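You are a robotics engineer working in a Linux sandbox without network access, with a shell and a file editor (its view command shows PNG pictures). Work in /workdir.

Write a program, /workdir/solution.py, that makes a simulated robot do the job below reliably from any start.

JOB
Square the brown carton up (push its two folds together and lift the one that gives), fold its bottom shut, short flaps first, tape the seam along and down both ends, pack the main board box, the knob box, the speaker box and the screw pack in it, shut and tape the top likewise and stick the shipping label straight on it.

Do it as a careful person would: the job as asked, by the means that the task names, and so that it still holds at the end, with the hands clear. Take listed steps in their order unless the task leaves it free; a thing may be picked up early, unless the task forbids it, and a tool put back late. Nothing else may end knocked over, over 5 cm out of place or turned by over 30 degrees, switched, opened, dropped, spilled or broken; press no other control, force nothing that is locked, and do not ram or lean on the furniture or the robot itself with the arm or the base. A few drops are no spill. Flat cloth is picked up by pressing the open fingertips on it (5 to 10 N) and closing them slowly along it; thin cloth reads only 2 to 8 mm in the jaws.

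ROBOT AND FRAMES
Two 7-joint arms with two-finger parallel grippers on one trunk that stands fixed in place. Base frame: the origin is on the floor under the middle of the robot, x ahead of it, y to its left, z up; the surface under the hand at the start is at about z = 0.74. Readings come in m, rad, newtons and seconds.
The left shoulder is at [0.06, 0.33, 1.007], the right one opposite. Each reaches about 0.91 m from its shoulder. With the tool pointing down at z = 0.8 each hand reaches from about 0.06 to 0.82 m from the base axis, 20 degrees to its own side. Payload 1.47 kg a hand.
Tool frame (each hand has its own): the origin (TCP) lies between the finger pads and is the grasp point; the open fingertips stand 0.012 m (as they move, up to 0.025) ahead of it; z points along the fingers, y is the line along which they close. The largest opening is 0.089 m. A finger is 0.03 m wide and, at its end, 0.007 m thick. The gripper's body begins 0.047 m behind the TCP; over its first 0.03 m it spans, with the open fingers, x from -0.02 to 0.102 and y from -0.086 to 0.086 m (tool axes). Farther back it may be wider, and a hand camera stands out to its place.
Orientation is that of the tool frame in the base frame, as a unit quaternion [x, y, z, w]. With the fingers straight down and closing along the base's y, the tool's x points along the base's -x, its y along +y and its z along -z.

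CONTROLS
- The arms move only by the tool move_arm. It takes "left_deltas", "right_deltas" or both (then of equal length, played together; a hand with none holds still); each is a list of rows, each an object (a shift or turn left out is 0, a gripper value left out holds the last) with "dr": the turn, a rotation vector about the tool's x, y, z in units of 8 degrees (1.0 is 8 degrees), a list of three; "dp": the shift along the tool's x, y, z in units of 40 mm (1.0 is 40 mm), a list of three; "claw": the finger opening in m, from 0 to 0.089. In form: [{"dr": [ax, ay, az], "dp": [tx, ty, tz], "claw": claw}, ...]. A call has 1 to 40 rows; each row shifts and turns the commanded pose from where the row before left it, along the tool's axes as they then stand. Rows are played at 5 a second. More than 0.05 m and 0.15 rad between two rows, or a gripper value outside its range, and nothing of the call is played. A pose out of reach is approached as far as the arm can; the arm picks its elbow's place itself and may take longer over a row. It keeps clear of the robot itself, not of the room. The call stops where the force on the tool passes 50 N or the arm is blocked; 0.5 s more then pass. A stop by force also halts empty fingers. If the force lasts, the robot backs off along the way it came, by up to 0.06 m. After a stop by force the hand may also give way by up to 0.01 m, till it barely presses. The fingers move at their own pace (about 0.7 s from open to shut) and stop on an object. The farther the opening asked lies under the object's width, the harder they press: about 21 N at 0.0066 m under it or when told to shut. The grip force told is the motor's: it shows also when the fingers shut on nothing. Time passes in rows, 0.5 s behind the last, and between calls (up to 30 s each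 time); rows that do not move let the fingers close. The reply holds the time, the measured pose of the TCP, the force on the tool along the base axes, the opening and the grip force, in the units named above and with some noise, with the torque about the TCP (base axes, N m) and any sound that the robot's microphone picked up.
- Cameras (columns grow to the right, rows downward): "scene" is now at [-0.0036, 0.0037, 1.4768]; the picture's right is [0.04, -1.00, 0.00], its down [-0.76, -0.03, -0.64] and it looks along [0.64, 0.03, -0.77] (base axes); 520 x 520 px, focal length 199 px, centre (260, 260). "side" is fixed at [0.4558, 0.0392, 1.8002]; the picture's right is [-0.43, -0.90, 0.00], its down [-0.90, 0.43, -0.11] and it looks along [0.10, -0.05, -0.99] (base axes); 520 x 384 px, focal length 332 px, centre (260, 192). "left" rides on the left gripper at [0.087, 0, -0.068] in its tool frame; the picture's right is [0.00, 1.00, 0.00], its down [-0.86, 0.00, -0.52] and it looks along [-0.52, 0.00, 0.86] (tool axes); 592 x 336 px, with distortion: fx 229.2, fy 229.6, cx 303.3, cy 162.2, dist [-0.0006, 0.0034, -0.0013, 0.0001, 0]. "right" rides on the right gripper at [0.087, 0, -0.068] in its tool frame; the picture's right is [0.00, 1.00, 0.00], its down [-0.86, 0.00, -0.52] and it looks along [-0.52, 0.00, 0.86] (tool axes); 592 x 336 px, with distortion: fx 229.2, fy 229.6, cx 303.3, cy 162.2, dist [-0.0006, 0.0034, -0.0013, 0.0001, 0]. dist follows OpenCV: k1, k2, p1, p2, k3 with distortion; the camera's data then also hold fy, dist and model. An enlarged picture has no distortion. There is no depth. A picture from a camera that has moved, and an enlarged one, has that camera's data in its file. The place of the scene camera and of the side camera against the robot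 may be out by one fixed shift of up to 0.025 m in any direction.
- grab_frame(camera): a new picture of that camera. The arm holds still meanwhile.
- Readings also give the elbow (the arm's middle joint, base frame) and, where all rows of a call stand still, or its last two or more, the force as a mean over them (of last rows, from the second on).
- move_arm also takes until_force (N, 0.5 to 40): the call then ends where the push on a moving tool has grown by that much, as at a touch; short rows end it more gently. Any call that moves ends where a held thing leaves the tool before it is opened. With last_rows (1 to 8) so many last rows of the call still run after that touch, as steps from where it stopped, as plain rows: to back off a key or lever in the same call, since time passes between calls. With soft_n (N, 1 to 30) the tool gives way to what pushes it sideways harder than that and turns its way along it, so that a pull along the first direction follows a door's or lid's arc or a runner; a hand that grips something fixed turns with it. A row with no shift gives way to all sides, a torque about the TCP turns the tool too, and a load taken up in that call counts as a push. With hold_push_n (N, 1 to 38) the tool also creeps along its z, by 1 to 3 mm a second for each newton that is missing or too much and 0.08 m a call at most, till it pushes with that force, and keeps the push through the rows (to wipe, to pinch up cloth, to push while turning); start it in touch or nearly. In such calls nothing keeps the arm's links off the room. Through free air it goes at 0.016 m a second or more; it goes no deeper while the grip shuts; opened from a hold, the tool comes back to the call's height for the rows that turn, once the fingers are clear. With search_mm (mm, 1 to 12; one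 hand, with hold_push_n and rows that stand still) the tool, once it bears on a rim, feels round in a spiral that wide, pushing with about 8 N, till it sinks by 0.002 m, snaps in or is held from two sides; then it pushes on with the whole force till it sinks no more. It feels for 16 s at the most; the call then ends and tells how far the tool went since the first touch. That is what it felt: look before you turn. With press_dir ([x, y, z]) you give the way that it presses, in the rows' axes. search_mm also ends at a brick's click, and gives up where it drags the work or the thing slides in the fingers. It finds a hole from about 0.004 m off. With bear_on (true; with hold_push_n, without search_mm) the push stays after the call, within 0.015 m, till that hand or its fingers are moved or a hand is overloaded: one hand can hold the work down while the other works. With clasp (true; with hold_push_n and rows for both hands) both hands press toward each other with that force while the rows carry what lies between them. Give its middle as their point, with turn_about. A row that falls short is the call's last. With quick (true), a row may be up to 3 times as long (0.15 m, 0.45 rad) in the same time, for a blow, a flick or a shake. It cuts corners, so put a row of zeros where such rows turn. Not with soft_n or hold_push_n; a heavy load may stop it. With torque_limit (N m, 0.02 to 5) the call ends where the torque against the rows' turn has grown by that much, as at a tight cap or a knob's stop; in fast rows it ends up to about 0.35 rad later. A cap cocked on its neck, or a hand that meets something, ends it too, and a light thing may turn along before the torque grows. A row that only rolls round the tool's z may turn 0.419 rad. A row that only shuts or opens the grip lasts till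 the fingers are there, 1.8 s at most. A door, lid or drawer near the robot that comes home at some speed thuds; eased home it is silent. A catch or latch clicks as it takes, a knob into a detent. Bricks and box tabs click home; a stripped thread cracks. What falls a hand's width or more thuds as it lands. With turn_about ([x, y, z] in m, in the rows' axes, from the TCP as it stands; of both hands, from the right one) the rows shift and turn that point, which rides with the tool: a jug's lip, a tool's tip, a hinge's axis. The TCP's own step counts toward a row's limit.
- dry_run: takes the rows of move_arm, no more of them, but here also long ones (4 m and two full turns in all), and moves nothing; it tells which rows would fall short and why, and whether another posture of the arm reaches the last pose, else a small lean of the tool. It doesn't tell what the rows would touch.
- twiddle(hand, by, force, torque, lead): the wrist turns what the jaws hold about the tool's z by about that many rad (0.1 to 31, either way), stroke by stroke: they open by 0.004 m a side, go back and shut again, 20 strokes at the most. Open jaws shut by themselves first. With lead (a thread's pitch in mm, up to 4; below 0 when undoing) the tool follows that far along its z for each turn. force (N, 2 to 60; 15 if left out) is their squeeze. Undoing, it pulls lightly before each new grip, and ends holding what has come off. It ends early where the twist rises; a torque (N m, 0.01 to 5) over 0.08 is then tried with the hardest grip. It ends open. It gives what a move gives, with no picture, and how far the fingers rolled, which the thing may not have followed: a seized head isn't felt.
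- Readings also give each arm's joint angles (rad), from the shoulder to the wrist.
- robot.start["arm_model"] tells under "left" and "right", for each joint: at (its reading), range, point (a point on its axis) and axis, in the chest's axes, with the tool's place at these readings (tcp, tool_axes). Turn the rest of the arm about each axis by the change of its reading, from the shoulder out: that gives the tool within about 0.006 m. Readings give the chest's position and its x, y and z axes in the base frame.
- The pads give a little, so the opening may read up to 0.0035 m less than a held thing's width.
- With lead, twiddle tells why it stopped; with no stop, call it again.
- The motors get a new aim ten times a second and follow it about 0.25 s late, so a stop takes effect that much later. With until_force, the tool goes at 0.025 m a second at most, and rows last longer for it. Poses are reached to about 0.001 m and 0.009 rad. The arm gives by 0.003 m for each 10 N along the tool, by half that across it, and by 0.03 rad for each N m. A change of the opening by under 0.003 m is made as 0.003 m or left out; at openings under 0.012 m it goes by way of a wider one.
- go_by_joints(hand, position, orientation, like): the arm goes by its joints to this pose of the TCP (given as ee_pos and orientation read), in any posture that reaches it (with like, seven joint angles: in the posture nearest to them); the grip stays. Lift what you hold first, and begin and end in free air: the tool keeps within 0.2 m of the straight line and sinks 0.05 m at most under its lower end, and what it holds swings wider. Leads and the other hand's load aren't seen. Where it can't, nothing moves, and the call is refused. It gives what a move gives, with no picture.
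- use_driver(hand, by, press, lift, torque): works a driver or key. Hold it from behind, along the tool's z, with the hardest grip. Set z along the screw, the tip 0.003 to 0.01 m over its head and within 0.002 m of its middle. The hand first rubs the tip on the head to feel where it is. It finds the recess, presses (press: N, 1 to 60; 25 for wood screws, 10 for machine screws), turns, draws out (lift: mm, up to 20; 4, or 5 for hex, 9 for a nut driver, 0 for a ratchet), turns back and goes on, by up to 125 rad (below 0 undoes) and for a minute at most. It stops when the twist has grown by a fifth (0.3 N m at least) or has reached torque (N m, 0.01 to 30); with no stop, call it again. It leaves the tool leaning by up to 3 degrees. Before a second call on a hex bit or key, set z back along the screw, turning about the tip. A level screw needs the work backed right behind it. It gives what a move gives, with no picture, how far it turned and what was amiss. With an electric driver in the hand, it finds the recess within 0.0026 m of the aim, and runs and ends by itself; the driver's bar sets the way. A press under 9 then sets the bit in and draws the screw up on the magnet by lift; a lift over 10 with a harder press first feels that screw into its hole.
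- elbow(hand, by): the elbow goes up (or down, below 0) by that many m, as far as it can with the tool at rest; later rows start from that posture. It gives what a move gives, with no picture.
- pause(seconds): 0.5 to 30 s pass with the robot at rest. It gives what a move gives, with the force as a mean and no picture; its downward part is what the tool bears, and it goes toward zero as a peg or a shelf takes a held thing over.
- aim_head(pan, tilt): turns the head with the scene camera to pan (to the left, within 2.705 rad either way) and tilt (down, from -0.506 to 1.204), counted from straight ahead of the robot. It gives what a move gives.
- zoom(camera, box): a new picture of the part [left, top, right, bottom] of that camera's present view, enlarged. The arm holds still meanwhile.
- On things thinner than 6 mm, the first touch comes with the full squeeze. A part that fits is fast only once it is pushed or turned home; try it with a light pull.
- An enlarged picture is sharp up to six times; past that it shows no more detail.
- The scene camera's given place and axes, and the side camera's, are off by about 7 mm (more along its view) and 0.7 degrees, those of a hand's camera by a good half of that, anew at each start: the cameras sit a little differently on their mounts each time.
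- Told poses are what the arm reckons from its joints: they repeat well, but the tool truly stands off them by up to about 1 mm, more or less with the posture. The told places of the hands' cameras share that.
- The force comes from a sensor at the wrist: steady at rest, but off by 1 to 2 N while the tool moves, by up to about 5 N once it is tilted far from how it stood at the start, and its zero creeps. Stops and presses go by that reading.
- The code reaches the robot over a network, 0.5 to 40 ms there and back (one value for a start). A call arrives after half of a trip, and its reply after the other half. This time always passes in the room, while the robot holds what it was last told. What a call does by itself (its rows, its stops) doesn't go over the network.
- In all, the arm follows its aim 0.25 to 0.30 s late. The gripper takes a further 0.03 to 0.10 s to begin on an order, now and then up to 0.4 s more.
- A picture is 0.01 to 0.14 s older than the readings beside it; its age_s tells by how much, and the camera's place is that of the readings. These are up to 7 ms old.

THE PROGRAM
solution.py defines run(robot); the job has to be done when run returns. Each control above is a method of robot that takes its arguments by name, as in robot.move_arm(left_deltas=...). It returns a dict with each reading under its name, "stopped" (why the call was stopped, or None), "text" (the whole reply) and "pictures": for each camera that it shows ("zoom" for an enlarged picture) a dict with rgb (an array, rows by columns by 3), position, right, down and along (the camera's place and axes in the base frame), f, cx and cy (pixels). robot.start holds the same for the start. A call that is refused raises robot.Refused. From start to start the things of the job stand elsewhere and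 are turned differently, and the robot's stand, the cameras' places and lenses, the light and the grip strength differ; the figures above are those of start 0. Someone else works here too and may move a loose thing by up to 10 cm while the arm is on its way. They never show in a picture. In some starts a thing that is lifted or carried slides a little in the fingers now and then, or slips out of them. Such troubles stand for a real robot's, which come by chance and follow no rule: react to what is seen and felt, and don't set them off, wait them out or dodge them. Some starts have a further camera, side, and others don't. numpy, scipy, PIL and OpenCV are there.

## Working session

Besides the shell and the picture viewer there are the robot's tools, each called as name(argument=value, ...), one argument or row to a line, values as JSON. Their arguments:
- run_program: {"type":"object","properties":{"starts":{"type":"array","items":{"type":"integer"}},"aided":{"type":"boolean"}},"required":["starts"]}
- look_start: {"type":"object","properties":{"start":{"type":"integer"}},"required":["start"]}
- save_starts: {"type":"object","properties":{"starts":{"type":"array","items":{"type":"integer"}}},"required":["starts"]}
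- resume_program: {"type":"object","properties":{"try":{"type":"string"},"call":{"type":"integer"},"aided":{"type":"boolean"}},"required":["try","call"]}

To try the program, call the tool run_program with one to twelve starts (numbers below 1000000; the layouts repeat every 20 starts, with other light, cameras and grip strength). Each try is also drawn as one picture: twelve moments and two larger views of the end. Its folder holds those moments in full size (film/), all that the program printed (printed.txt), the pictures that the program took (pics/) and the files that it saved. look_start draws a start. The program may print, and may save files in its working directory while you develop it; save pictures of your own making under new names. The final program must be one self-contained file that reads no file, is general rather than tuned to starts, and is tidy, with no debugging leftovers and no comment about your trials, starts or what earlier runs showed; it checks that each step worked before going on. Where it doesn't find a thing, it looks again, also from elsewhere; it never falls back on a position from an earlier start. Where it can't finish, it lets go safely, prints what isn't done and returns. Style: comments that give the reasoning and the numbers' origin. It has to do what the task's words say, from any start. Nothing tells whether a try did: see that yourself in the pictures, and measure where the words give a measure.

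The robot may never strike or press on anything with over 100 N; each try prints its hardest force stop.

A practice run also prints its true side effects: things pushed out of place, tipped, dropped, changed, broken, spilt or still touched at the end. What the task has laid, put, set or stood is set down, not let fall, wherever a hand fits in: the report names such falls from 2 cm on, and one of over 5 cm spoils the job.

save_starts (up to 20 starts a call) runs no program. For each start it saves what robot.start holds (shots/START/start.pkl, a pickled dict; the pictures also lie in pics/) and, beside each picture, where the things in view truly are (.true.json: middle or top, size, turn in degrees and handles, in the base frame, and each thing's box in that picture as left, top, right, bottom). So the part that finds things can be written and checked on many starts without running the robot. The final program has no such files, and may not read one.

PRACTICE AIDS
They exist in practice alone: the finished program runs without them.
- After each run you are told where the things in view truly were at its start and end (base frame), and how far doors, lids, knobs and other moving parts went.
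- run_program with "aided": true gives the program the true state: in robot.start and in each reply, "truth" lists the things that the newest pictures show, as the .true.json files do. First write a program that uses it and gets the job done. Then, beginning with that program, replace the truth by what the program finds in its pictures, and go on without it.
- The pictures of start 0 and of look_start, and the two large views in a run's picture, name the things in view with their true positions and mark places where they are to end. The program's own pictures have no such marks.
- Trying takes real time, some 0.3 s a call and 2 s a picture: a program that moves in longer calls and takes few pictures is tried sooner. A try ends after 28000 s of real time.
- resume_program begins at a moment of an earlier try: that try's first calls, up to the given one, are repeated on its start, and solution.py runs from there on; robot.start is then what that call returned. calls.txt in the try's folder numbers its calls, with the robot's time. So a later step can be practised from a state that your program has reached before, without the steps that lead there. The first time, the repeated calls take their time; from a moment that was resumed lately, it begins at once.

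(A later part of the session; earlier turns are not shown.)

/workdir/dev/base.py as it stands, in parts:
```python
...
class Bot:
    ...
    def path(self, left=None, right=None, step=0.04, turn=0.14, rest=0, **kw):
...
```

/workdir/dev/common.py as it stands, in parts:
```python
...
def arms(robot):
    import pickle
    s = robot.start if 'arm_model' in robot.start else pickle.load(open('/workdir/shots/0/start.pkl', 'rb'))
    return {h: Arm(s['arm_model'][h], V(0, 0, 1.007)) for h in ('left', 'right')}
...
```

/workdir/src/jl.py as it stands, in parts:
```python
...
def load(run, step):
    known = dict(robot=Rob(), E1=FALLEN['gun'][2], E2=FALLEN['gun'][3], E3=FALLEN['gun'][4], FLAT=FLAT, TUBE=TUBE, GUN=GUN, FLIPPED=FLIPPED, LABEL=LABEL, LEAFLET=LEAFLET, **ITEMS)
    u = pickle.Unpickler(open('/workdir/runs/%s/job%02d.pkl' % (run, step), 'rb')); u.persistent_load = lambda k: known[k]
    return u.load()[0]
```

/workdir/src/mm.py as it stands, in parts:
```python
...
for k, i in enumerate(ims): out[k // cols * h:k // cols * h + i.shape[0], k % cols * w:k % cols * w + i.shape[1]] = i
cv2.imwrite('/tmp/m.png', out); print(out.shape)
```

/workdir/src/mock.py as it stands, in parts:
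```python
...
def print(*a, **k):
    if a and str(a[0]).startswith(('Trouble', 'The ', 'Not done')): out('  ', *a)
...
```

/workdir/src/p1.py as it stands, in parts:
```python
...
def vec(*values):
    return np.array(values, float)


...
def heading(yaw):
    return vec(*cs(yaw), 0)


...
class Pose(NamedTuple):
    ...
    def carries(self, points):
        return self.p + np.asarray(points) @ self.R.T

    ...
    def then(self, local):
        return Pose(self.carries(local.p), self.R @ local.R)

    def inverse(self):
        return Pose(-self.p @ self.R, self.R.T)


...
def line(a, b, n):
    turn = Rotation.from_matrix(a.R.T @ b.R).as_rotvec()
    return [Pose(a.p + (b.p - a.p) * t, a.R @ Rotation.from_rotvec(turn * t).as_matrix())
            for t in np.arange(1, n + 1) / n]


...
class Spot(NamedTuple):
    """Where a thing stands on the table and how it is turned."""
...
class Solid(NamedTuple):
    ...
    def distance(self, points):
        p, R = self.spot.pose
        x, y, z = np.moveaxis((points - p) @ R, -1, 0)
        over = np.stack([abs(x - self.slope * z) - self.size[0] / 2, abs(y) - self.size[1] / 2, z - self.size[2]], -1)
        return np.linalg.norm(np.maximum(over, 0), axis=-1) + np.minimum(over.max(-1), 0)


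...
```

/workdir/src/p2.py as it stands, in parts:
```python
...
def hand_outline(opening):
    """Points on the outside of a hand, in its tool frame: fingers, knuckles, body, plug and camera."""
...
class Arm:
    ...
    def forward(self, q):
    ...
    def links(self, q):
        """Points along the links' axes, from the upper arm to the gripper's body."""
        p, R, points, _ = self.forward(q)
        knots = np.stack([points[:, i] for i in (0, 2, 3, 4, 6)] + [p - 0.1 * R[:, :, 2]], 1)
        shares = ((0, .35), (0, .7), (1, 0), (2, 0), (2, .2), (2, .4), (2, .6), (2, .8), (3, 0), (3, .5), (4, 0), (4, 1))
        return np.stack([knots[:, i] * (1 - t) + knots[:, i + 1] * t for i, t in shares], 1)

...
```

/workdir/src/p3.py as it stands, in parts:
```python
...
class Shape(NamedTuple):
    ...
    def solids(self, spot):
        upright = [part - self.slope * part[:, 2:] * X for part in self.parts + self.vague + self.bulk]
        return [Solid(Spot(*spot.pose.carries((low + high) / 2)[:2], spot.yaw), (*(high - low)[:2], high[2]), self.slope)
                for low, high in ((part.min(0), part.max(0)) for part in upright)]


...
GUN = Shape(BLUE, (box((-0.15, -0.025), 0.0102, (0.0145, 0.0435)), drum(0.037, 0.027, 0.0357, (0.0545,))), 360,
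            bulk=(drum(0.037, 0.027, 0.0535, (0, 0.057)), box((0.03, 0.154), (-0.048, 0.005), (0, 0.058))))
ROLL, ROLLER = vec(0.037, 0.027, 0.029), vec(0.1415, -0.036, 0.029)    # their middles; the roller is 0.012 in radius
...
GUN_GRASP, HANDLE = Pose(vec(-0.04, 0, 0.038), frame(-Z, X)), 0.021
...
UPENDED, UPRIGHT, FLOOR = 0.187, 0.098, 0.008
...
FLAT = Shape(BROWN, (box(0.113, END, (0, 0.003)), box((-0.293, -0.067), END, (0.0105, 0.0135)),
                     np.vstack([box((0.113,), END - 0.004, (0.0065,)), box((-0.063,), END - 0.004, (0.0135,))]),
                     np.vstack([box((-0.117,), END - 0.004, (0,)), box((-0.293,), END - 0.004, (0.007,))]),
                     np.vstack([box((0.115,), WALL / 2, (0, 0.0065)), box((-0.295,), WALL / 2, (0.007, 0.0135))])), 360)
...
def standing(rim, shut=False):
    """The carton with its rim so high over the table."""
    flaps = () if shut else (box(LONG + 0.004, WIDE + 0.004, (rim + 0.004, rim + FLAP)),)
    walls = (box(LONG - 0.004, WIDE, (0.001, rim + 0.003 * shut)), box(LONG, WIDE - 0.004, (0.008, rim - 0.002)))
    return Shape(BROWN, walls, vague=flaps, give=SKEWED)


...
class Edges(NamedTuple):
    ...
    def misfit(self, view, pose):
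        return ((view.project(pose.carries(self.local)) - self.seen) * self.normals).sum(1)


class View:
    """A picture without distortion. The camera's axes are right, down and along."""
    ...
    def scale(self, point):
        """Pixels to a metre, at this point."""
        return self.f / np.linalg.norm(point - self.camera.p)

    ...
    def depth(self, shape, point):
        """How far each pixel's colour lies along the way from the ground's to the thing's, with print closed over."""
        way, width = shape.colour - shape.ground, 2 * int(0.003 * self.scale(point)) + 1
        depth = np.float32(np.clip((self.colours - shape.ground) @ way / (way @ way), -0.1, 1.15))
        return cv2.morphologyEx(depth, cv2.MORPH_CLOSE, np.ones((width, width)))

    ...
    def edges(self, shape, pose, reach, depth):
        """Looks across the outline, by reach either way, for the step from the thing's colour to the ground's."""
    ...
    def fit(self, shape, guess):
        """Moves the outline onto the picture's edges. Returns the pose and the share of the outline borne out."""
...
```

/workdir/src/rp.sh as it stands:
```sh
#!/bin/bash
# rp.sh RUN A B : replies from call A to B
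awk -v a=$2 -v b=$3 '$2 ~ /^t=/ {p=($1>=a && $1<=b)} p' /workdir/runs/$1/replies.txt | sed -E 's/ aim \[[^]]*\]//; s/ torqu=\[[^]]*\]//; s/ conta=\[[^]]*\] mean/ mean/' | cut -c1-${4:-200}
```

```bash
cd /workdir/runs; for s in 73 75; do echo == $s; grep -E "calibrate|look .* (left|right) |TROUB" 068_start$s/log.txt | cut -c1-230 | tail -9; grep calibrate 068_start$s/log.txt;  grep -E "look .*(main|speaker).* scene" 068_start$s/log.txt | tail -2; done; echo; sed -n '/^#8/,/call 225/p' 068_start62/log.txt | grep -v joints | cut -c1-200
```

```text
== 73
TROUBLE call 278 the main board box has been moved run/<lambda>/pack/take/expect
  look 292 main board box left [  0.417   0.319 -72.841] 1.00 err 0.2 1.0 -1.8 
TROUBLE call 292 the main board box has been moved run/<lambda>/pack/take/expect
  look 306 main board box left [  0.417   0.319 -72.825] 1.00 err 0.4 1.3 -1.8 
TROUBLE call 306 the main board box has been moved run/<lambda>/pack/take/expect
  look 320 main board box left [  0.417   0.319 -72.813] 1.00 err 0.0 1.2 -1.8 
TROUBLE call 320 the main board box has been moved run/<lambda>/pack/take/expect
  look 334 main board box left [  0.417   0.319 -72.783] 1.00 err 0.3 1.2 -1.8 
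TROUBLE call 334 the main board box has been moved run/<lambda>/pack/take/expect
  calibrate [[-0.0012, 0.0183, 0.0088, 0.007, 0.015, 0.0178], [0.0012, -0.0018, -0.0023, -0.0003, -0.0076, 0.0124], [0.0029, 0.0013, -0.0019, -0.0023, -0.001, 0.0255]] 0.0003945257191937884
  look 315 main board box scene [  0.431   0.32  -72.601] 1.00 err 14.4 1.9 -1.6 
  look 329 main board box scene [  0.431   0.32  -72.603] 1.00 err 14.5 1.9 -1.6 
== 75
TROUBLE call 323 the speaker box has been moved run/<lambda>/pack/take/expect
  look 338 speaker box left [  0.509   0.26  -43.34 ] 0.99 err -0.0 0.8 1.7 
TROUBLE call 338 the speaker box has been moved run/<lambda>/pack/take/expect
  look 353 speaker box left [  0.509   0.26  -43.283] 0.99 err -0.2 0.8 1.7 
TROUBLE call 353 the speaker box has been moved run/<lambda>/pack/take/expect
  look 368 speaker box left [  0.509   0.26  -43.438] 1.00 err 0.1 0.9 1.6 
TROUBLE call 368 the speaker box has been moved run/<lambda>/pack/take/expect
  look 383 speaker box left [  0.509   0.26  -43.322] 0.99 err 0.1 0.7 1.7 
TROUBLE call 383 the speaker box has been moved run/<lambda>/pack/take/expect
  calibrate [[0.0288, 0.0175, -0.0049, 0.003, -0.0094, -0.0266], [-0.0065, 0.0008, 0.0098, -0.0012, 0.0122, -0.0279], [-0.0039, -0.0013, -0.0043, -0.0034, 0.0086, -0.0218]] 0.00016922640783147586
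  look 378 speaker box scene [  0.498   0.267 -43.415] 1.00 err -10.5 7.8 1.6 
  look 378 speaker box scene [  0.498   0.267 -43.415] 1.00 err -10.5 7.8 1.6 

#8 tape the bottom: call 164 t=315 cpu=43
  look 166 gun scene [ 0.588 -0.58  16.238] 0.97 err -0.1 0.4 0.2 
  look 167 carton scene [  0.501  -0.168 184.065] 0.91 err -0.3 -0.3 0.1 ([0.508, -0.26, 0.879], 4.0, 90) bbf=52.9 btf=1.4 bw=90.9 fbf=52.1 lbf=88.2 ltf=-0.0 lw=89.1 rbf=88.2 rtf=-0.0
seam -0.0054241444926403926
  look 173 carton scene [  0.501  -0.169 183.864] 0.73 err -1.4 0.3 -0.1 ([0.508, -0.261, 0.879], 4.0, 90) bbf=90.3 btf=0.6 bw=90.8 fbf=90.3 ftf=1.5 lbf=90.0 ltf=-0.0 lw=89.2
  look 178 gun right [ 0.587 -0.581 16.015] 0.78 err -0.5 -0.2 0.0 
    held 182 gun [-0.7 17.9 28.6] tilt 0 0 yaw -0
    held 183 gun [-0.9 17.6 28.2] tilt 90 90 yaw 0
    held 184 gun [-0.7 17.3 28.1] tilt 90 90 yaw 2
    held 185 gun [-0.8 17.2 28. ] tilt 90 90 yaw 2
    held 186 gun [-0.8 17.2 28. ] tilt 90 90 yaw 2
in hand -0.0003 -0.0011 1.0
    held 187 gun [ 6.1 16.9 27.7] tilt 92 90 yaw 12
    held 188 gun [ 6.1 17.5 27.8] tilt 92 90 yaw 12
   roll [-0.133 -0.062  9.   ] -0.3
    held 189 gun [ 5.9 17.1 27.2] tilt 92 90 yaw 12
   roll [-0.1302 -0.062   9.    ] -0.2
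    held 190 gun [ 5.8 17.4 28. ] tilt 92 90 yaw 11
   roll [-0.1275 -0.062   9.    ] 1.3
    held 191 gun [ 5.5 17.1 27.5] tilt 92 90 yaw 10
   roll [-0.1247 -0.062   9.    ] 3.1
    held 192 gun [ 5.6 16.9 27.6] tilt 92 90 yaw 11
   roll [-0.1233 -0.062   9.    ] 3.6
    held 193 gun [ 6.  17.6 27.5] tilt 92 90 yaw 10
   roll [-0.1222 -0.0475  9.    ] 4.0
    held 194 gun [ 6.6 17.6 28. ] tilt 92 90 yaw 10
   roll [-0.1214 -0.033   9.    ] 4.0
    held 195 gun [ 5.7 17.8 27.5] tilt 92 90 yaw 10
   roll [-0.1206 -0.0185  9.    ] 4.5
    held 196 gun [ 5.6 17.1 27.6] tilt 92 90 yaw 10
   roll [-0.1202 -0.004   9.    ] 4.3
    held 197 gun [ 6.2 17.8 27.3] tilt 92 90 yaw 11
    held 198 gun [ 5.5 17.3 27.6] tilt 92 90 yaw 9
   roll [-0.111  0.011  9.   ] 5.4
    held 199 gun [ 4.9 25.  27.3] tilt 92 90 yaw 4
   roll [-0.075   0.0105  4.5   ] 7.4
    held 200 gun [ 9.1 17.  27.7] tilt 92 90 yaw 25
   !! call 200 move_arm ['heard: snap']
TROUBLE call 200 the gun has caught on the carton run/tape/pin_and_roll/run_gun/bear/expect
    held 201 gun [ 9.5 16.7 27.1] tilt 92 90 yaw 24
    held 202 gun [ 9.5 16.7 27. ] tilt 92 90 yaw 24
   !! call 202 move_arm ['stopped in row 1 (left hand): the held thing left the tool; the commanded pose is now the measured one']
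    held 203 gun [ 9.4 16.6 27. ] tilt 92 90 yaw 24
    held 204 gun [ 9.4 16.6 27.1] tilt 92 90 yaw 24
    held 205 gun [ 9.5 16.6 27.1] tilt 92 90 yaw 24
    held 206 gun [ 9.4 16.6 27.1] tilt 92 90 yaw 24
    held 207 gun [ 8.5 18.  30. ] tilt 1 0 yaw 0
    held 208 gun [ 8.5 17.4 29.7] tilt 1 0 yaw -0
    held 209 gun [ 8.2 17.7 29.9] tilt 1 0 yaw -0
    held 210 gun [ 8.5 17.5 30.1] tilt 1 0 yaw -0
  look 216 carton scene [  0.504  -0.349 210.372] 0.94 err -43.3 76.6 1.4 ([0.526, -0.39, 0.742], 29.0, 0) bbf=89.3 btf=0.8 bw=90.8 fbf=89.4 ftf=1.2 lbf=89.7 ltf=0.0 lw=89.2 rw=89.2
  look 217 gun scene [ 0.604 -0.517 41.431] 0.71 err 8.0 60.8 25.4 
  look 221 gun right [ 0.597 -0.578 17.36 ] 0.33 err 0.9 -0.5 1.4 
  look 223 carton scene [  0.505  -0.35  209.717] 0.98 err -42.2 76.1 0.7 ([0.526, -0.39, 0.742], 29.0, 0) bbf=89.3 btf=0.8 bw=90.8 fbf=89.4 ftf=1.2 lbf=89.7 ltf=0.0 lw=89.2 rw=89.2
TROUBLE call 225 the right hand does not reach that far run/tape/pin_and_roll/bring_back/carry/approach/reach/expect
```

```bash
cd /workdir/src; ./rp.sh 068_start62 186 207 210 | grep -v '^--' | sed 's/joint=\[[^]]*\]*//' 
```

```text
187 t=359.0 tape/pin_and_roll/run_gun/move {} 
    right ee_po=[0.6498, -0.1687, 1.0489] conta=[0.1, -1.3, -2.9] gripp=0.022  g=27.8
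188 t=360.6 pin_and_roll/run_gun/bear/move {} 
    right ee_po=[0.6412, -0.1678, 1.0498] mean =[-0.23, -0.82, -3.31] gripp=0.022  g=27.4
189 t=361.9 pin_and_roll/run_gun/bear/move {} 
    right ee_po=[0.6387, -0.1684, 1.0497] mean =[-0.15, -0.8, -3.29] gripp=0.022  g=27.9
190 t=363.3 pin_and_roll/run_gun/bear/move {} 
    right ee_po=[0.6362, -0.1685, 1.0494] mean =[1.33, -0.88, -3.25] gripp=0.022  g=27.4
191 t=364.6 pin_and_roll/run_gun/bear/move {} 
    right ee_po=[0.6341, -0.1689, 1.05] mean =[3.16, -0.8, -3.25] gripp=0.022  g=28.2
192 t=366.0 pin_and_roll/run_gun/bear/move {} 
    right ee_po=[0.6331, -0.1688, 1.05] mean =[3.66, -0.64, -2.85] gripp=0.022  g=28.2
193 t=367.8 pin_and_roll/run_gun/bear/move {} 
    right ee_po=[0.6313, -0.1699, 1.0643] mean =[4.04, -0.62, -3.41] gripp=0.022  g=27.8
194 t=369.5 pin_and_roll/run_gun/bear/move {} 
    right ee_po=[0.6312, -0.1694, 1.0789] mean =[4.04, -0.68, -3.66] gripp=0.022  g=27.6
    heard: rip
195 t=371.3 pin_and_roll/run_gun/bear/move {} 
    right ee_po=[0.6301, -0.1699, 1.0929] mean =[4.47, -0.51, -3.42] gripp=0.022  g=28.0
    heard: rip
196 t=373.1 pin_and_roll/run_gun/bear/move {} 
    right ee_po=[0.6298, -0.1697, 1.1079] mean =[4.37, -0.87, -3.37] gripp=0.022  g=27.7
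    heard: rip
197 t=375.0 tape/pin_and_roll/run_gun/move {} 
    right ee_po=[0.6226, -0.1692, 1.1297] conta=[1.7, -0.7, -0.2] gripp=0.022  g=27.3
198 t=376.6 pin_and_roll/run_gun/bear/move {} 
    right ee_po=[0.6211, -0.17, 1.1254] mean =[5.78, -0.33, 2.13] gripp=0.022  g=27.8
    heard: rip
199 t=378.8 pin_and_roll/run_gun/bear/move {} 
    right ee_po=[0.6009, -0.1718, 1.1251] mean =[7.41, -0.69, 4.14] gripp=0.0272  g=28.1
200 t=380.1 pin_and_roll/give_way/leave/move {} 
    right ee_po=[0.6033, -0.1708, 1.2208] conta=[-0.3, -1.1, -3.7] gripp=0.022  g=27.8
    heard: snap
201 t=386.1 <module>/run/let_go/grip {} 
    left ee_po=[0.4222, -0.1743, 0.9424] mean =[0.2, -0.64, 8.59] gripp=0.0836  g=2.4
202 t=386.9 let_go/give_way/leave/move {} stopped in row 1 (left hand): the held thing left the tool; the commanded pose is now the measured one
    left ee_po=[0.4156, -0.1737, 0.9663] conta=[-0.7, -0.5, 0.0] gripp=0.0812  g=0.1
203 t=387.7 let_go/give_way/leave/move {} 
    left ee_po=[0.4156, -0.1769, 0.9761] conta=[-0.4, -0.5, 0.0] gripp=0.0812  g=0.0
204 t=388.9 let_go/give_way/leave/move {} 
    left ee_po=[0.4155, -0.1763, 1.0396] conta=[-0.4, -0.3, -0.2] gripp=0.0812  g=0.0
205 t=394.4 park/reach/transit/move {} 
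    left ee_po=[0.3589, 0.4804, 1.1007] conta=[-0.4, -0.6, 0.1] gripp=0.0812  g=0.1
206 t=395.2 let_go/give_way/leave/move {} 
    right ee_po=[0.6036, -0.1704, 1.221] mean =[-0.18, -1.01, -3.24] gripp=0.022  g=27.5
207 t=399.6 run/let_go/set_down/reach/transit {'hand': 'right'} 
    right ee_po=[0.5482, -0.5914, 0.9781] conta=[0.0, -0.5, -3.6] gripp=0.022  g=27.7
```

View /workdir/runs/068_start62/film.png

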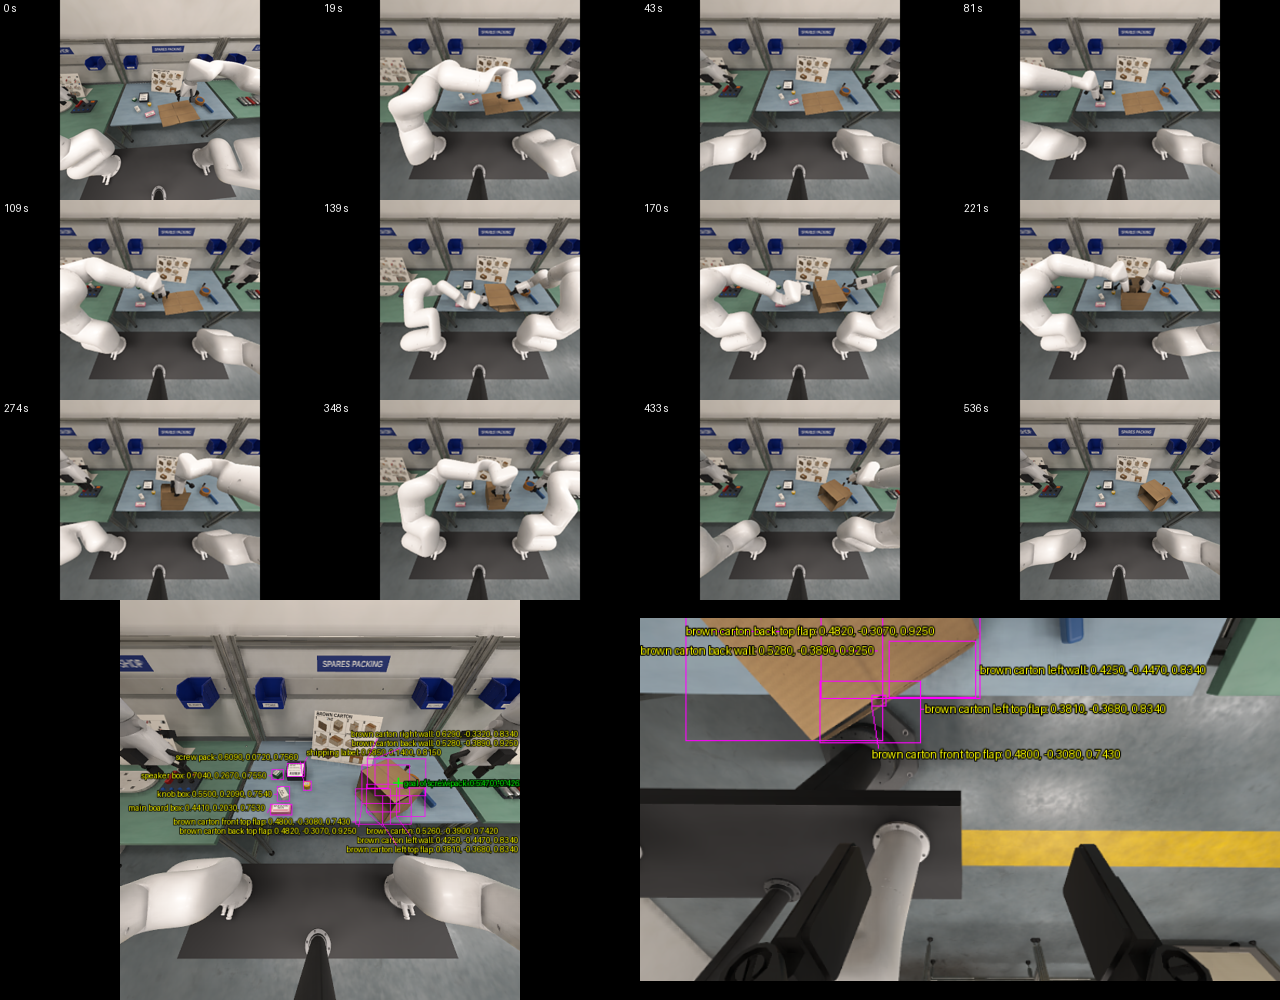

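```bash
cd /workdir/src; grep -A1 -E "^(206|207) " ../runs/068_start62/replies.txt | grep joint | sed 's/.*joint=/joint=/'; grep "joints 207" ../runs/068_start62/log.txt; cat jl.py; cat > /tmp/t.py <<'E'
exec(open('jl.py').read())
import re
job = load('068_start62', 8); bot = job.bot
Q = [np.array(eval(m)) for m in re.findall(r'\n20[67] t=.*\n.*joint=(\[.*?\])', open('../runs/068_start62/replies.txt').read())]
arm = bot.arms['right']
swing = Q[0] + (Q[1] - Q[0]) * np.linspace(0, 1, 13)[:, None]
p, R, _, _ = arm.forward(swing)
out = np.vstack([hand_outline(0.021), GUN_GRASP.inverse().carries(GUN.corners)])
sol = standing(UPENDED, True).solids(Spot(0.501, -0.169, 184))
for a, b, l in zip(p, R, arm.links(swing)):
    pts = Pose(a, b).carries(out); print(a.round(3), 'gun-carton %.3f' % min(s.distance(pts).min() for s in sol), 'links %.3f' % min(s.distance(l).min() for s in sol), Pose(a, b).then(GUN_GRASP.inverse()).carries(ROLLER).round(3))
E
python3 /tmp/t.py; for s in 60 64 65 68; do grep -A1 "run_gun/move" ../runs/068_start$s/replies.txt | grep conta | sed -n '2,4p' | sed 's/.*conta=\(\[[^]]*\]\).*/\1/' | tr '\n' ' '; grep -m11 "roll " ../runs/068_start$s/log.txt | awk '{printf "%s ", $0}' | sed 's/ *roll//g;s/  */ /g'; echo; done
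```

```text
joint=[-0.065, 0.342, -0.155, 1.52, 1.539, 1.855, 1.199] g=27.5
joint=[-0.45, 0.274, -0.047, 1.663, 0.012, 1.203, -0.773] g=27.7
   joints 207 right [-0.5  0.3  0.   1.7 -0.   1.2 -0.8] t=400
# jl.py: load a pickled job offline:  from jl import *; job = load('048_start0', 9)
import sys, types, pickle, builtins
_g = globals()
for _f in 'p1 p2 p3 p4 p5 p6'.split(): exec(compile(open('/workdir/src/%s.py' % _f).read(), _f + '.py', 'exec'), _g)
np.set_printoptions(precision=3, suppress=True, linewidth=200)
sys.modules['sol'] = sys.modules[__name__]
class Rob:
    class Refused(Exception): pass
def load(run, step):
    known = dict(robot=Rob(), E1=FALLEN['gun'][2], E2=FALLEN['gun'][3], E3=FALLEN['gun'][4], FLAT=FLAT, TUBE=TUBE, GUN=GUN, FLIPPED=FLIPPED, LABEL=LABEL, LEAFLET=LEAFLET, **ITEMS)
    u = pickle.Unpickler(open('/workdir/runs/%s/job%02d.pkl' % (run, step), 'rb')); u.persistent_load = lambda k: known[k]
    return u.load()[0]
[ 0.604 -0.171  1.22 ] gun-carton 0.094 links 0.291 [ 0.581 -0.163  1.037]
[ 0.608 -0.19   1.185] gun-carton 0.052 links 0.270 [ 0.61  -0.205  1.   ]
[ 0.611 -0.215  1.15 ] gun-carton 0.020 links 0.252 [ 0.637 -0.253  0.971]
[ 0.611 -0.243  1.118] gun-carton 0.045 links 0.239 [ 0.661 -0.303  0.95 ]
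[ 0.61  -0.274  1.087] gun-carton 0.071 links 0.233 [ 0.683 -0.354  0.937]
[ 0.606 -0.309  1.06 ] gun-carton 0.087 links 0.232 [ 0.702 -0.403  0.932]
[ 0.601 -0.347  1.036] gun-carton 0.105 links 0.239 [ 0.718 -0.448  0.933]
[ 0.595 -0.387  1.016] gun-carton 0.114 links 0.252 [ 0.73  -0.486  0.939]
[ 0.587 -0.428  1.   ] gun-carton 0.126 links 0.270 [ 0.74  -0.518  0.948]
[ 0.578 -0.469  0.989] gun-carton 0.156 links 0.291 [ 0.745 -0.542  0.957]
[ 0.568 -0.511  0.981] gun-carton 0.181 links 0.314 [ 0.746 -0.559  0.965]
[ 0.558 -0.552  0.978] gun-carton 0.207 links 0.338 [ 0.742 -0.57   0.969]
[ 0.549 -0.591  0.978] gun-carton 0.236 links 0.361 [ 0.733 -0.577  0.969]
[1.1, -0.7, -3.9] [0.7, -0.3, -3.2] [1.0, 0.2, 0.0]  [-0.133 -0.062 9. ] -0.2 [-0.1302 -0.062 9. ] -0.2 [-0.1275 -0.062 9. ] 1.7 [-0.1248 -0.062 9. ] 3.2 [-0.1234 -0.062 9. ] 4.2 [-0.1228 -0.0475 9. ] 3.9 [-0.1219 -0.033 9. ] 4.1 [-0.1212 -0.0185 9. ] 4.4 [-0.1207 -0.004 9. ] 4.8 [-0.111 0.011 9. ] 6.4 [-0.075 0.0108 4.5 ] 8.6 
[0.1, 0.3, -3.7] [0.3, 0.1, -3.7] [0.1, -0.2, 0.9]  [-0.133 -0.062 9. ] 0.1 [-0.1302 -0.062 9. ] -0.2 [-0.1275 -0.062 9. ] 1.3 [-0.1247 -0.062 9. ] 2.9 [-0.123 -0.062 9. ] 3.6 [-0.1219 -0.0475 9. ] 3.9 [-0.121 -0.033 9. ] 4.2 [-0.1204 -0.0185 9. ] 4.2 [-0.1197 -0.004 9. ] 4.3 [-0.111 0.011 9. ] 6.7 [-0.075 0.0109 4.5 ] 7.8 
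[0.8, -1.4, -5.2] [0.9, -1.1, -5.0] [0.4, 0.3, -0.4]  [-0.133 -0.062 9. ] -0.3 [-0.1302 -0.062 9. ] -0.3 [-0.1275 -0.062 9. ] 1.8 [-0.1249 -0.062 9. ] 3.3 [-0.1236 -0.062 9. ] 3.6 [-0.1225 -0.0475 9. ] 4.1 [-0.1218 -0.033 9. ] 4.5 [-0.1213 -0.0185 9. ] 4.3 [-0.1208 -0.004 9. ] 4.8 [-0.111 0.011 9. ] 7.2 [-0.075 0.0111 4.5 ] 7.8 
[-0.6, 0.8, -3.0] [-0.8, 1.0, -3.0] [1.0, 0.6, -1.2]  [-0.133 -0.062 9. ] -0.2 [-0.1302 -0.062 9. ] -0.1 [-0.1275 -0.062 9. ] 1.5 [-0.1247 -0.062 9. ] 3.4 [-0.1235 -0.062 9. ] 3.9 [-0.1227 -0.0475 9. ] 3.8 [-0.1217 -0.033 9. ] 4.4 [-0.1213 -0.0185 9. ] 4.2 [-0.1207 -0.004 9. ] 4.3 [-0.111 0.011 9. ] 7.2 [-0.075 0.0111 4.5 ] 8.7 
```

```bash
cd /workdir/runs; for d in 068_*; do echo -n "$d "; grep -B1 "^in hand" $d/log.txt | grep -v '^--' | sed 's/ *held [0-9]* gun//; s/tilt.*//; s/in hand/->/' | tr '\n' ' ' | sed 's/\(0\.[0-9][0-9]\)[0-9]\{5,\}/\1/g'; echo; done; for d in 06[158]_*; do grep -h -m1 calibrate $d/log.txt | python3 -c "
import sys,re
l=sys.stdin.read(); n=[float(x) for x in re.findall(r'-?\d+\.\d+(?:e-\d+)?', l)]
print('$d'[:3], '$d'[9:], ' '.join('%4.0f'%(1000*v) for v in n[:18]), ' %.2f'%(n[18]*1000))"; done
```

```text
068_start60  [ 1.  17.  29.3]  -> 0.0 -0.0001 1.0  [ 1.3 17.1 29.1]  -> -0.0002 -0.0005 1.0 
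068_start62  [-0.8 17.2 28. ]  -> -0.0003 -0.0011 1.0 
068_start64  [ 1.4 17.5 30. ]  -> 0.0008 0.0019 1.0  [ 1.3 17.3 29. ]  -> 0.0011 0.0016 1.0 
068_start65  [ 1.5 17.4 28.5]  -> 0.0004 -0.0011 1.0  [ 2.9 17.4 29.7]  -> 0.0014 -0.0003 1.0 
068_start67  [ 1.5 18.  28.6]  -> 0.0017 -0.0007 1.0  [ 1.8 18.2 29. ]  -> 0.0015 -0.0006 1.0 
068_start68  [ 1.4 17.9 29.5]  -> 0.0007 0.0017 1.0  [ 1.7 17.4 29.3]  -> 0.0004 0.0015 1.0 
068_start70  [ 1.4 17.5 29. ]  -> 0.0007 -0.0008 1.0  [ 3.4 16.5 27.4]  -> 0.0023 -0.0034 1.0  [ 1.9 17.3 29.2]  -> 0.0007 -0.0013 0.99 
068_start72  [ 1.9 17.2 29.7]  -> 0.0009 -0.0005 1.0  [ 1.7 16.8 30.2]  -> 0.0012 -0.0001 1.0 
068_start73  [-0.1 17.2 29.2]  -> -0.0001 -0.0008 1.0 
068_start74  [ 1.2 17.7 28.8]  -> -0.0003 -0.0009 1.0  [ 1.4 17.6 29.3]  -> -0.0002 -0.0005 1.0 
068_start75  [ 0.6 16.7 30.6]  -> -0.0017 -0.0011 1.0 
068_start78  [-0.7 18.  27.7]  -> -0.0001 -0.0004 1.0  [ 0.2 18.  28.1]  -> 0.0002 -0.0002 1.0 
061 15   -2   16   -0    7    4    9    3   -1   -4    4    0    4    2   -0    1   -3    4   12  0.14
061 21  -16   19    8    5   -2   14    0   -3   -4   -3   -9    6    0    1    1   -4  -10   -2  0.17
061 22   16   18   10    3   -9   -5   -4    4    1   -3    3  -12   -3   -3    2    1    8  -10  0.11
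061 25    1   21   14   10    3   11    2    0    2    8   -5    2   -1   -6   -0    0    4   10  0.21
061 26   -6    8   12   21   13    5   -2    2    3    2   -9   13   -0   -0    5   -2   -6    4  0.20
061 3   -2   -3   19    5   -2   -6    0   -1   -1   -5   -1   14   -1   -0    2   -2   -6   14  0.19
061 30   14   -2   19   15    5   -0    0   -2    2    5    5   -4   -1    4   -3    2    8    5  0.27
061 31  -11   10    9   10    4   11    0   -2    7   -7   -4   13    0   -0  -10   -1   -1   15  0.27
061 36    3   10   17   -1   -7    6   -2    0   -6   -6   -1    1    1   -2    2    0   -0    1  0.32
061 38    7    9    4   13    0    7   -2    4    2    0    2    6    3    2    2    1    4    1  0.13
061 7    4   22   -2    5   -3  -15   -5   -0   -6   -6   -0   -9    4    0    1    7    5   -4  0.12
061 9  -18    3   14    5    3    9   -1    0   -1   -1   -6   11   -2    3    0   -7   -4    3  0.23
065 40   -5    6   12    2   -2   26    2    2    3   -0    2   19   -4   -5   -3    1   -4   18  0.21
065 41   12   18    7   12    0   -5   -3   -2    6   -1    0   -8    0   -2    7   -5    4   -6  0.26
065 43  -10   17    1   12    8   12   -3   -0    3    4   -9    2    1   -3   -2   -2   -4    5  0.15
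065 46    3   22    1    0   11   12   -4    2   -3    2   -3    5    4   -2   -2   -2   -1    5  0.14
065 49  -13    7   -5   -5    3   -0    1    1    1   -7    5   -3    3   -0   -1    0    6    8  0.15
065 51    4    9  -10    4   -1    3   -2    0    2   -2   -6    5    1   -2   -6    6    3    3  0.13
065 53    4    9   22   16   -4   -4   -1   -1   -1   -1    3    8   -2   -1    6   -1   10    6  0.36
065 54   -5   10   21    1    5   12   -1    0   -4    2    2    3    2    3   -1   -7   -4   -2  0.14
065 55    4    3    1    8   -9   -4    1   -3   -1   -3    5    2    0   -1    8   -6    1    1  0.18
065 56   12    5   12   18  -10  -17    1    2   11   -6   -7    4    3   -1    0    0    1    5  0.12
065 57   -2   24    3   12   -4   -4   -2   -1    5   -6   -6    5    1   -3    2    3   -3    3  0.07
065 58    8   30    0    2   -0    2    2    3    2    4   -2   -3   -2   -5   -3   -1    1   -5  0.17
068 60    9   11    7   13  -18   -6    3   -3   -7    0    7    1   -3    1   -1   -1    3   -8  0.16
068 62   11    9    2   10   -6   -5   -2   -5   -4   -3   -4   -7   -1   -0    2    5    0   -7  0.16
068 64  -12    6   10   -0   -2    2    2    3   -1   -5   -2   -3   -2    2    4   -3    1    1  0.16
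068 65    1    6   14   -3   -4   17   -0   -1    1   -1   -1    2    0    0    2   -3    0    3  0.14
068 67   15   14   -5    7   -5   12    0    2   -1   -1   -5    3   -2   -0  -13    2    3    2  0.34
068 68   -6    8   23   13   14    1    0   -5    5    1    0    9   -1    3   -8    3   -3    8  0.15
068 70    8    9    2    2   -5   -4   -1    5   -4   -6    0   -5   -6    2    1   -2    3   -6  0.22
068 72    1    0   15   -6   -7    9   -2   -4    2    1    1    5   -1   -4   -4   -9    3    5  0.23
068 73   -1   18    9    7   15   18    1   -2   -2   -0   -8   12    3    1   -2   -2   -1   26  0.39
068 74   10    4    4   -4   -9   -3    4   -3    7    9    4  -11    0   -2   -2  -11    0    1  0.32
068 75   29   18   -5    3   -9  -27   -6    1   10   -1   12  -28   -4   -1   -4   -3    9  -22  0.17
068 78   -1   22   -7    6   -4    4    5   -1   -6    6   -2    6    1   -2   -3   -6   -4    0  0.13
```

```bash
cd /workdir/src; cat > cal_load.py <<'E'
# caches the calibration views and the survey's head views of all batches
exec(open('jl.py').read())
import glob, re, os
def getview(run, n, tints):
    d = pickle.load(open('/workdir/runs/%s/v%03d.pkl' % (run, n), 'rb')); p = d['pic']; p['rgb'] = cv2.imdecode(p['rgb'], 1)
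    v = View(p); v.colours -= tints[d['camera']]; return d['camera'], v, {t['name']: t for t in d['truth'] or []}
def tspot(T, n):
    key = {'gun': 'blue tape gun', 'label': 'shipping label', 'carton': 'brown carton'}.get(n, n)
    if key not in T: return None
    t = T[key]; c = t['centre']
    if n == 'carton': return Spot(c[0], c[1], t['yaw'] + 180)
    if n == 'gun': return Spot(*(vec(*c) - 0.017 * heading(t['yaw'] + 90))[:2], t['yaw'])
    return Spot(c[0], c[1], t['yaw'] + 90)
RUNS = sorted(os.path.basename(d) for d in glob.glob('/workdir/runs/06[158]_*'))
def data(run):
    job = load(run, 1); log = open('/workdir/runs/%s/log.txt' % run).read().split('#1 make')[0]
    pics = sorted(int(f[-7:-4]) for f in glob.glob('/workdir/runs/%s/v0[0-4]*.pkl' % run))
    cams = {n: pickle.load(open('/workdir/runs/%s/v%03d.pkl' % (run, n), 'rb'))['camera'] for n in pics}
    hand = [n for n in pics if cams[n] != 'scene'][:4]; sc = [n for n in pics if n > hand[-1]][1]
    views = [getview(run, n, job.scene.tints) for n in hand + [sc]]
    guess = Spot(*map(float, re.findall(r'carton scene \[(.*?)\]', log)[-1].split()))
    looks = {m[1]: getview(run, int(m[0]), job.scene.tints) for m in re.findall(r'look (\d+) (label|gun|.* box|screw pack) scene \[', log)}
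    return job, views, guess, looks
E
cat > /tmp/t.py <<'E'
exec(open('cal_load.py').read())
for run in ('068_start73', '068_start75', '065_start40', '068_start65'):
    job, views, guess, looks = data(run); T = {}
    for v in views: T.update(v[2])
    tr = tspot(T, 'carton'); print(run, np.round(guess, 3), tr)
    ims = []
    for cam, v, _ in views:
        pose = v.fit(FLAT._replace(give=vec(0.01, 0.01, 0.02, 0.02, 0.02, 0.02, 0, 0)), v.fit(FLAT, guess.pose)[0])[0]
        e = v.edges(FLAT, pose, 0.003, v.depth(FLAT, pose.p)); m = e.misfit(v, pose) / v.scale(pose.p) * 1000
        print('  ', cam, v.told.p.round(3), 'n', e.sharp.sum(), len(m), 'pose', pose.p.round(4), Rotation.from_matrix(guess.pose.R.T @ pose.R).as_rotvec().round(4), 'rms', np.percentile(abs(m[e.sharp]), [50, 90]).round(2))
        if run[-2:] in ('73', '75'):
            im = np.uint8(np.clip(v.depth(FLAT, pose.p), 0, 1)[..., None] * (160, 160, 160))
            for uv, n, k, s in zip(e.seen, e.normals, m, e.sharp):
                if s: cv2.line(im, tuple(np.int32(uv)), tuple(np.int32(uv - n * k * 12)), (0, 0, 255), 2)
            ims.append(cv2.resize(im, (420, int(420 * im.shape[0] / im.shape[1])))[:330]); ims[-1] = np.pad(ims[-1], ((0, 330 - len(ims[-1])), (0, 0), (0, 0)))
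    if ims: cv2.imwrite('/tmp/c%s.png' % run[-2:], np.hstack(ims))
cv2.imwrite('/tmp/m.png', np.vstack([cv2.imread('/tmp/c73.png'), cv2.imread('/tmp/c75.png')]))
E
python3 /tmp/t.py
```

```text
068_start73 [ 0.371 -0.073 86.836] Spot(x=0.36, y=-0.083, yaw=87.0)
   left [ 0.308 -0.11   1.083] n 251 256 pose [ 0.36  -0.084  0.741] [-0.013 -0.013 -0.002] rms [0.   0.59]
   left [ 0.203 -0.102  1.078] n 261 262 pose [ 0.366 -0.081  0.74 ] [-0.007 -0.01  -0.005] rms [0.   0.29]
   right [ 0.304 -0.209  1.083] n 236 254 pose [ 0.363 -0.079  0.739] [-0.001 -0.005  0.004] rms [0.   0.32]
   right [ 0.198 -0.204  1.078] n 264 265 pose [ 0.359 -0.087  0.737] [ 0.003 -0.001  0.003] rms [0.  0.3]
   scene [-0.01  -0.     1.469] n 296 296 pose [ 0.37  -0.073  0.755] [ 0.008 -0.002  0.002] rms [0.   0.28]
068_start75 [ 0.349 -0.041 90.013] Spot(x=0.336, y=-0.066, yaw=90.0)
   left [ 0.288 -0.081  1.083] n 259 267 pose [ 0.336 -0.07   0.75 ] [ 0.003 -0.011  0.002] rms [0.   0.28]
   left [ 0.181 -0.081  1.077] n 288 289 pose [ 0.328 -0.062  0.748] [ 0.004 -0.002  0.001] rms [0. 0.]
   right [ 0.289 -0.18   1.083] n 243 257 pose [ 0.337 -0.068  0.737] [-0.002 -0.004  0.006] rms [0.   0.31]
   right [ 0.183 -0.181  1.078] n 264 266 pose [ 0.339 -0.064  0.736] [0.003 0.    0.008] rms [0.  0.3]
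   scene [-0.01   0.     1.469] n 293 293 pose [ 0.348 -0.042  0.745] [ 0.003 -0.007  0.003] rms [0.   0.28]
065_start40 [  0.541  -0.151 100.518] Spot(x=0.543, y=-0.144, yaw=100.0)
   left [ 0.478 -0.181  1.082] n 240 251 pose [ 0.545 -0.141  0.744] [ 0.005 -0.008 -0.007] rms [0.   0.31]
   left [ 0.366 -0.194  1.078] n 246 262 pose [ 0.542 -0.149  0.742] [ 0.002  0.007 -0.014] rms [0.   0.29]
   right [ 0.508 -0.3    1.083] n 242 246 pose [ 0.538 -0.151  0.737] [ 0.007 -0.002 -0.01 ] rms [0.   0.33]
   right [ 0.404 -0.319  1.078] n 252 260 pose [ 0.547 -0.14   0.74 ] [ 0.002 -0.001 -0.011] rms [0.   0.31]
   scene [-0.01  0.    1.47] n 248 255 pose [ 0.543 -0.151  0.754] [ 0.005  0.016 -0.01 ] rms [0.   0.57]
068_start65 [ 0.514 -0.088 92.374] Spot(x=0.514, y=-0.086, yaw=92.0)
   left [ 0.454 -0.132  1.082] n 257 260 pose [ 0.513 -0.087  0.741] [ 0.004  0.    -0.015] rms [0.  0.3]
   left [ 0.349 -0.136  1.078] n 258 259 pose [ 0.515 -0.086  0.742] [ 0.003 -0.003 -0.015] rms [0.   0.29]
   right [ 0.458 -0.231  1.083] n 248 256 pose [ 0.515 -0.085  0.743] [-0.    -0.003 -0.012] rms [0.   0.32]
   right [ 0.352 -0.235  1.078] n 262 264 pose [ 0.511 -0.087  0.741] [ 0.005 -0.001 -0.014] rms [0.   0.31]
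   scene [-0.01  -0.     1.469] n 298 298 pose [ 0.515 -0.088  0.757] [-0.003  0.014 -0.005] rms [0.   0.54]
```

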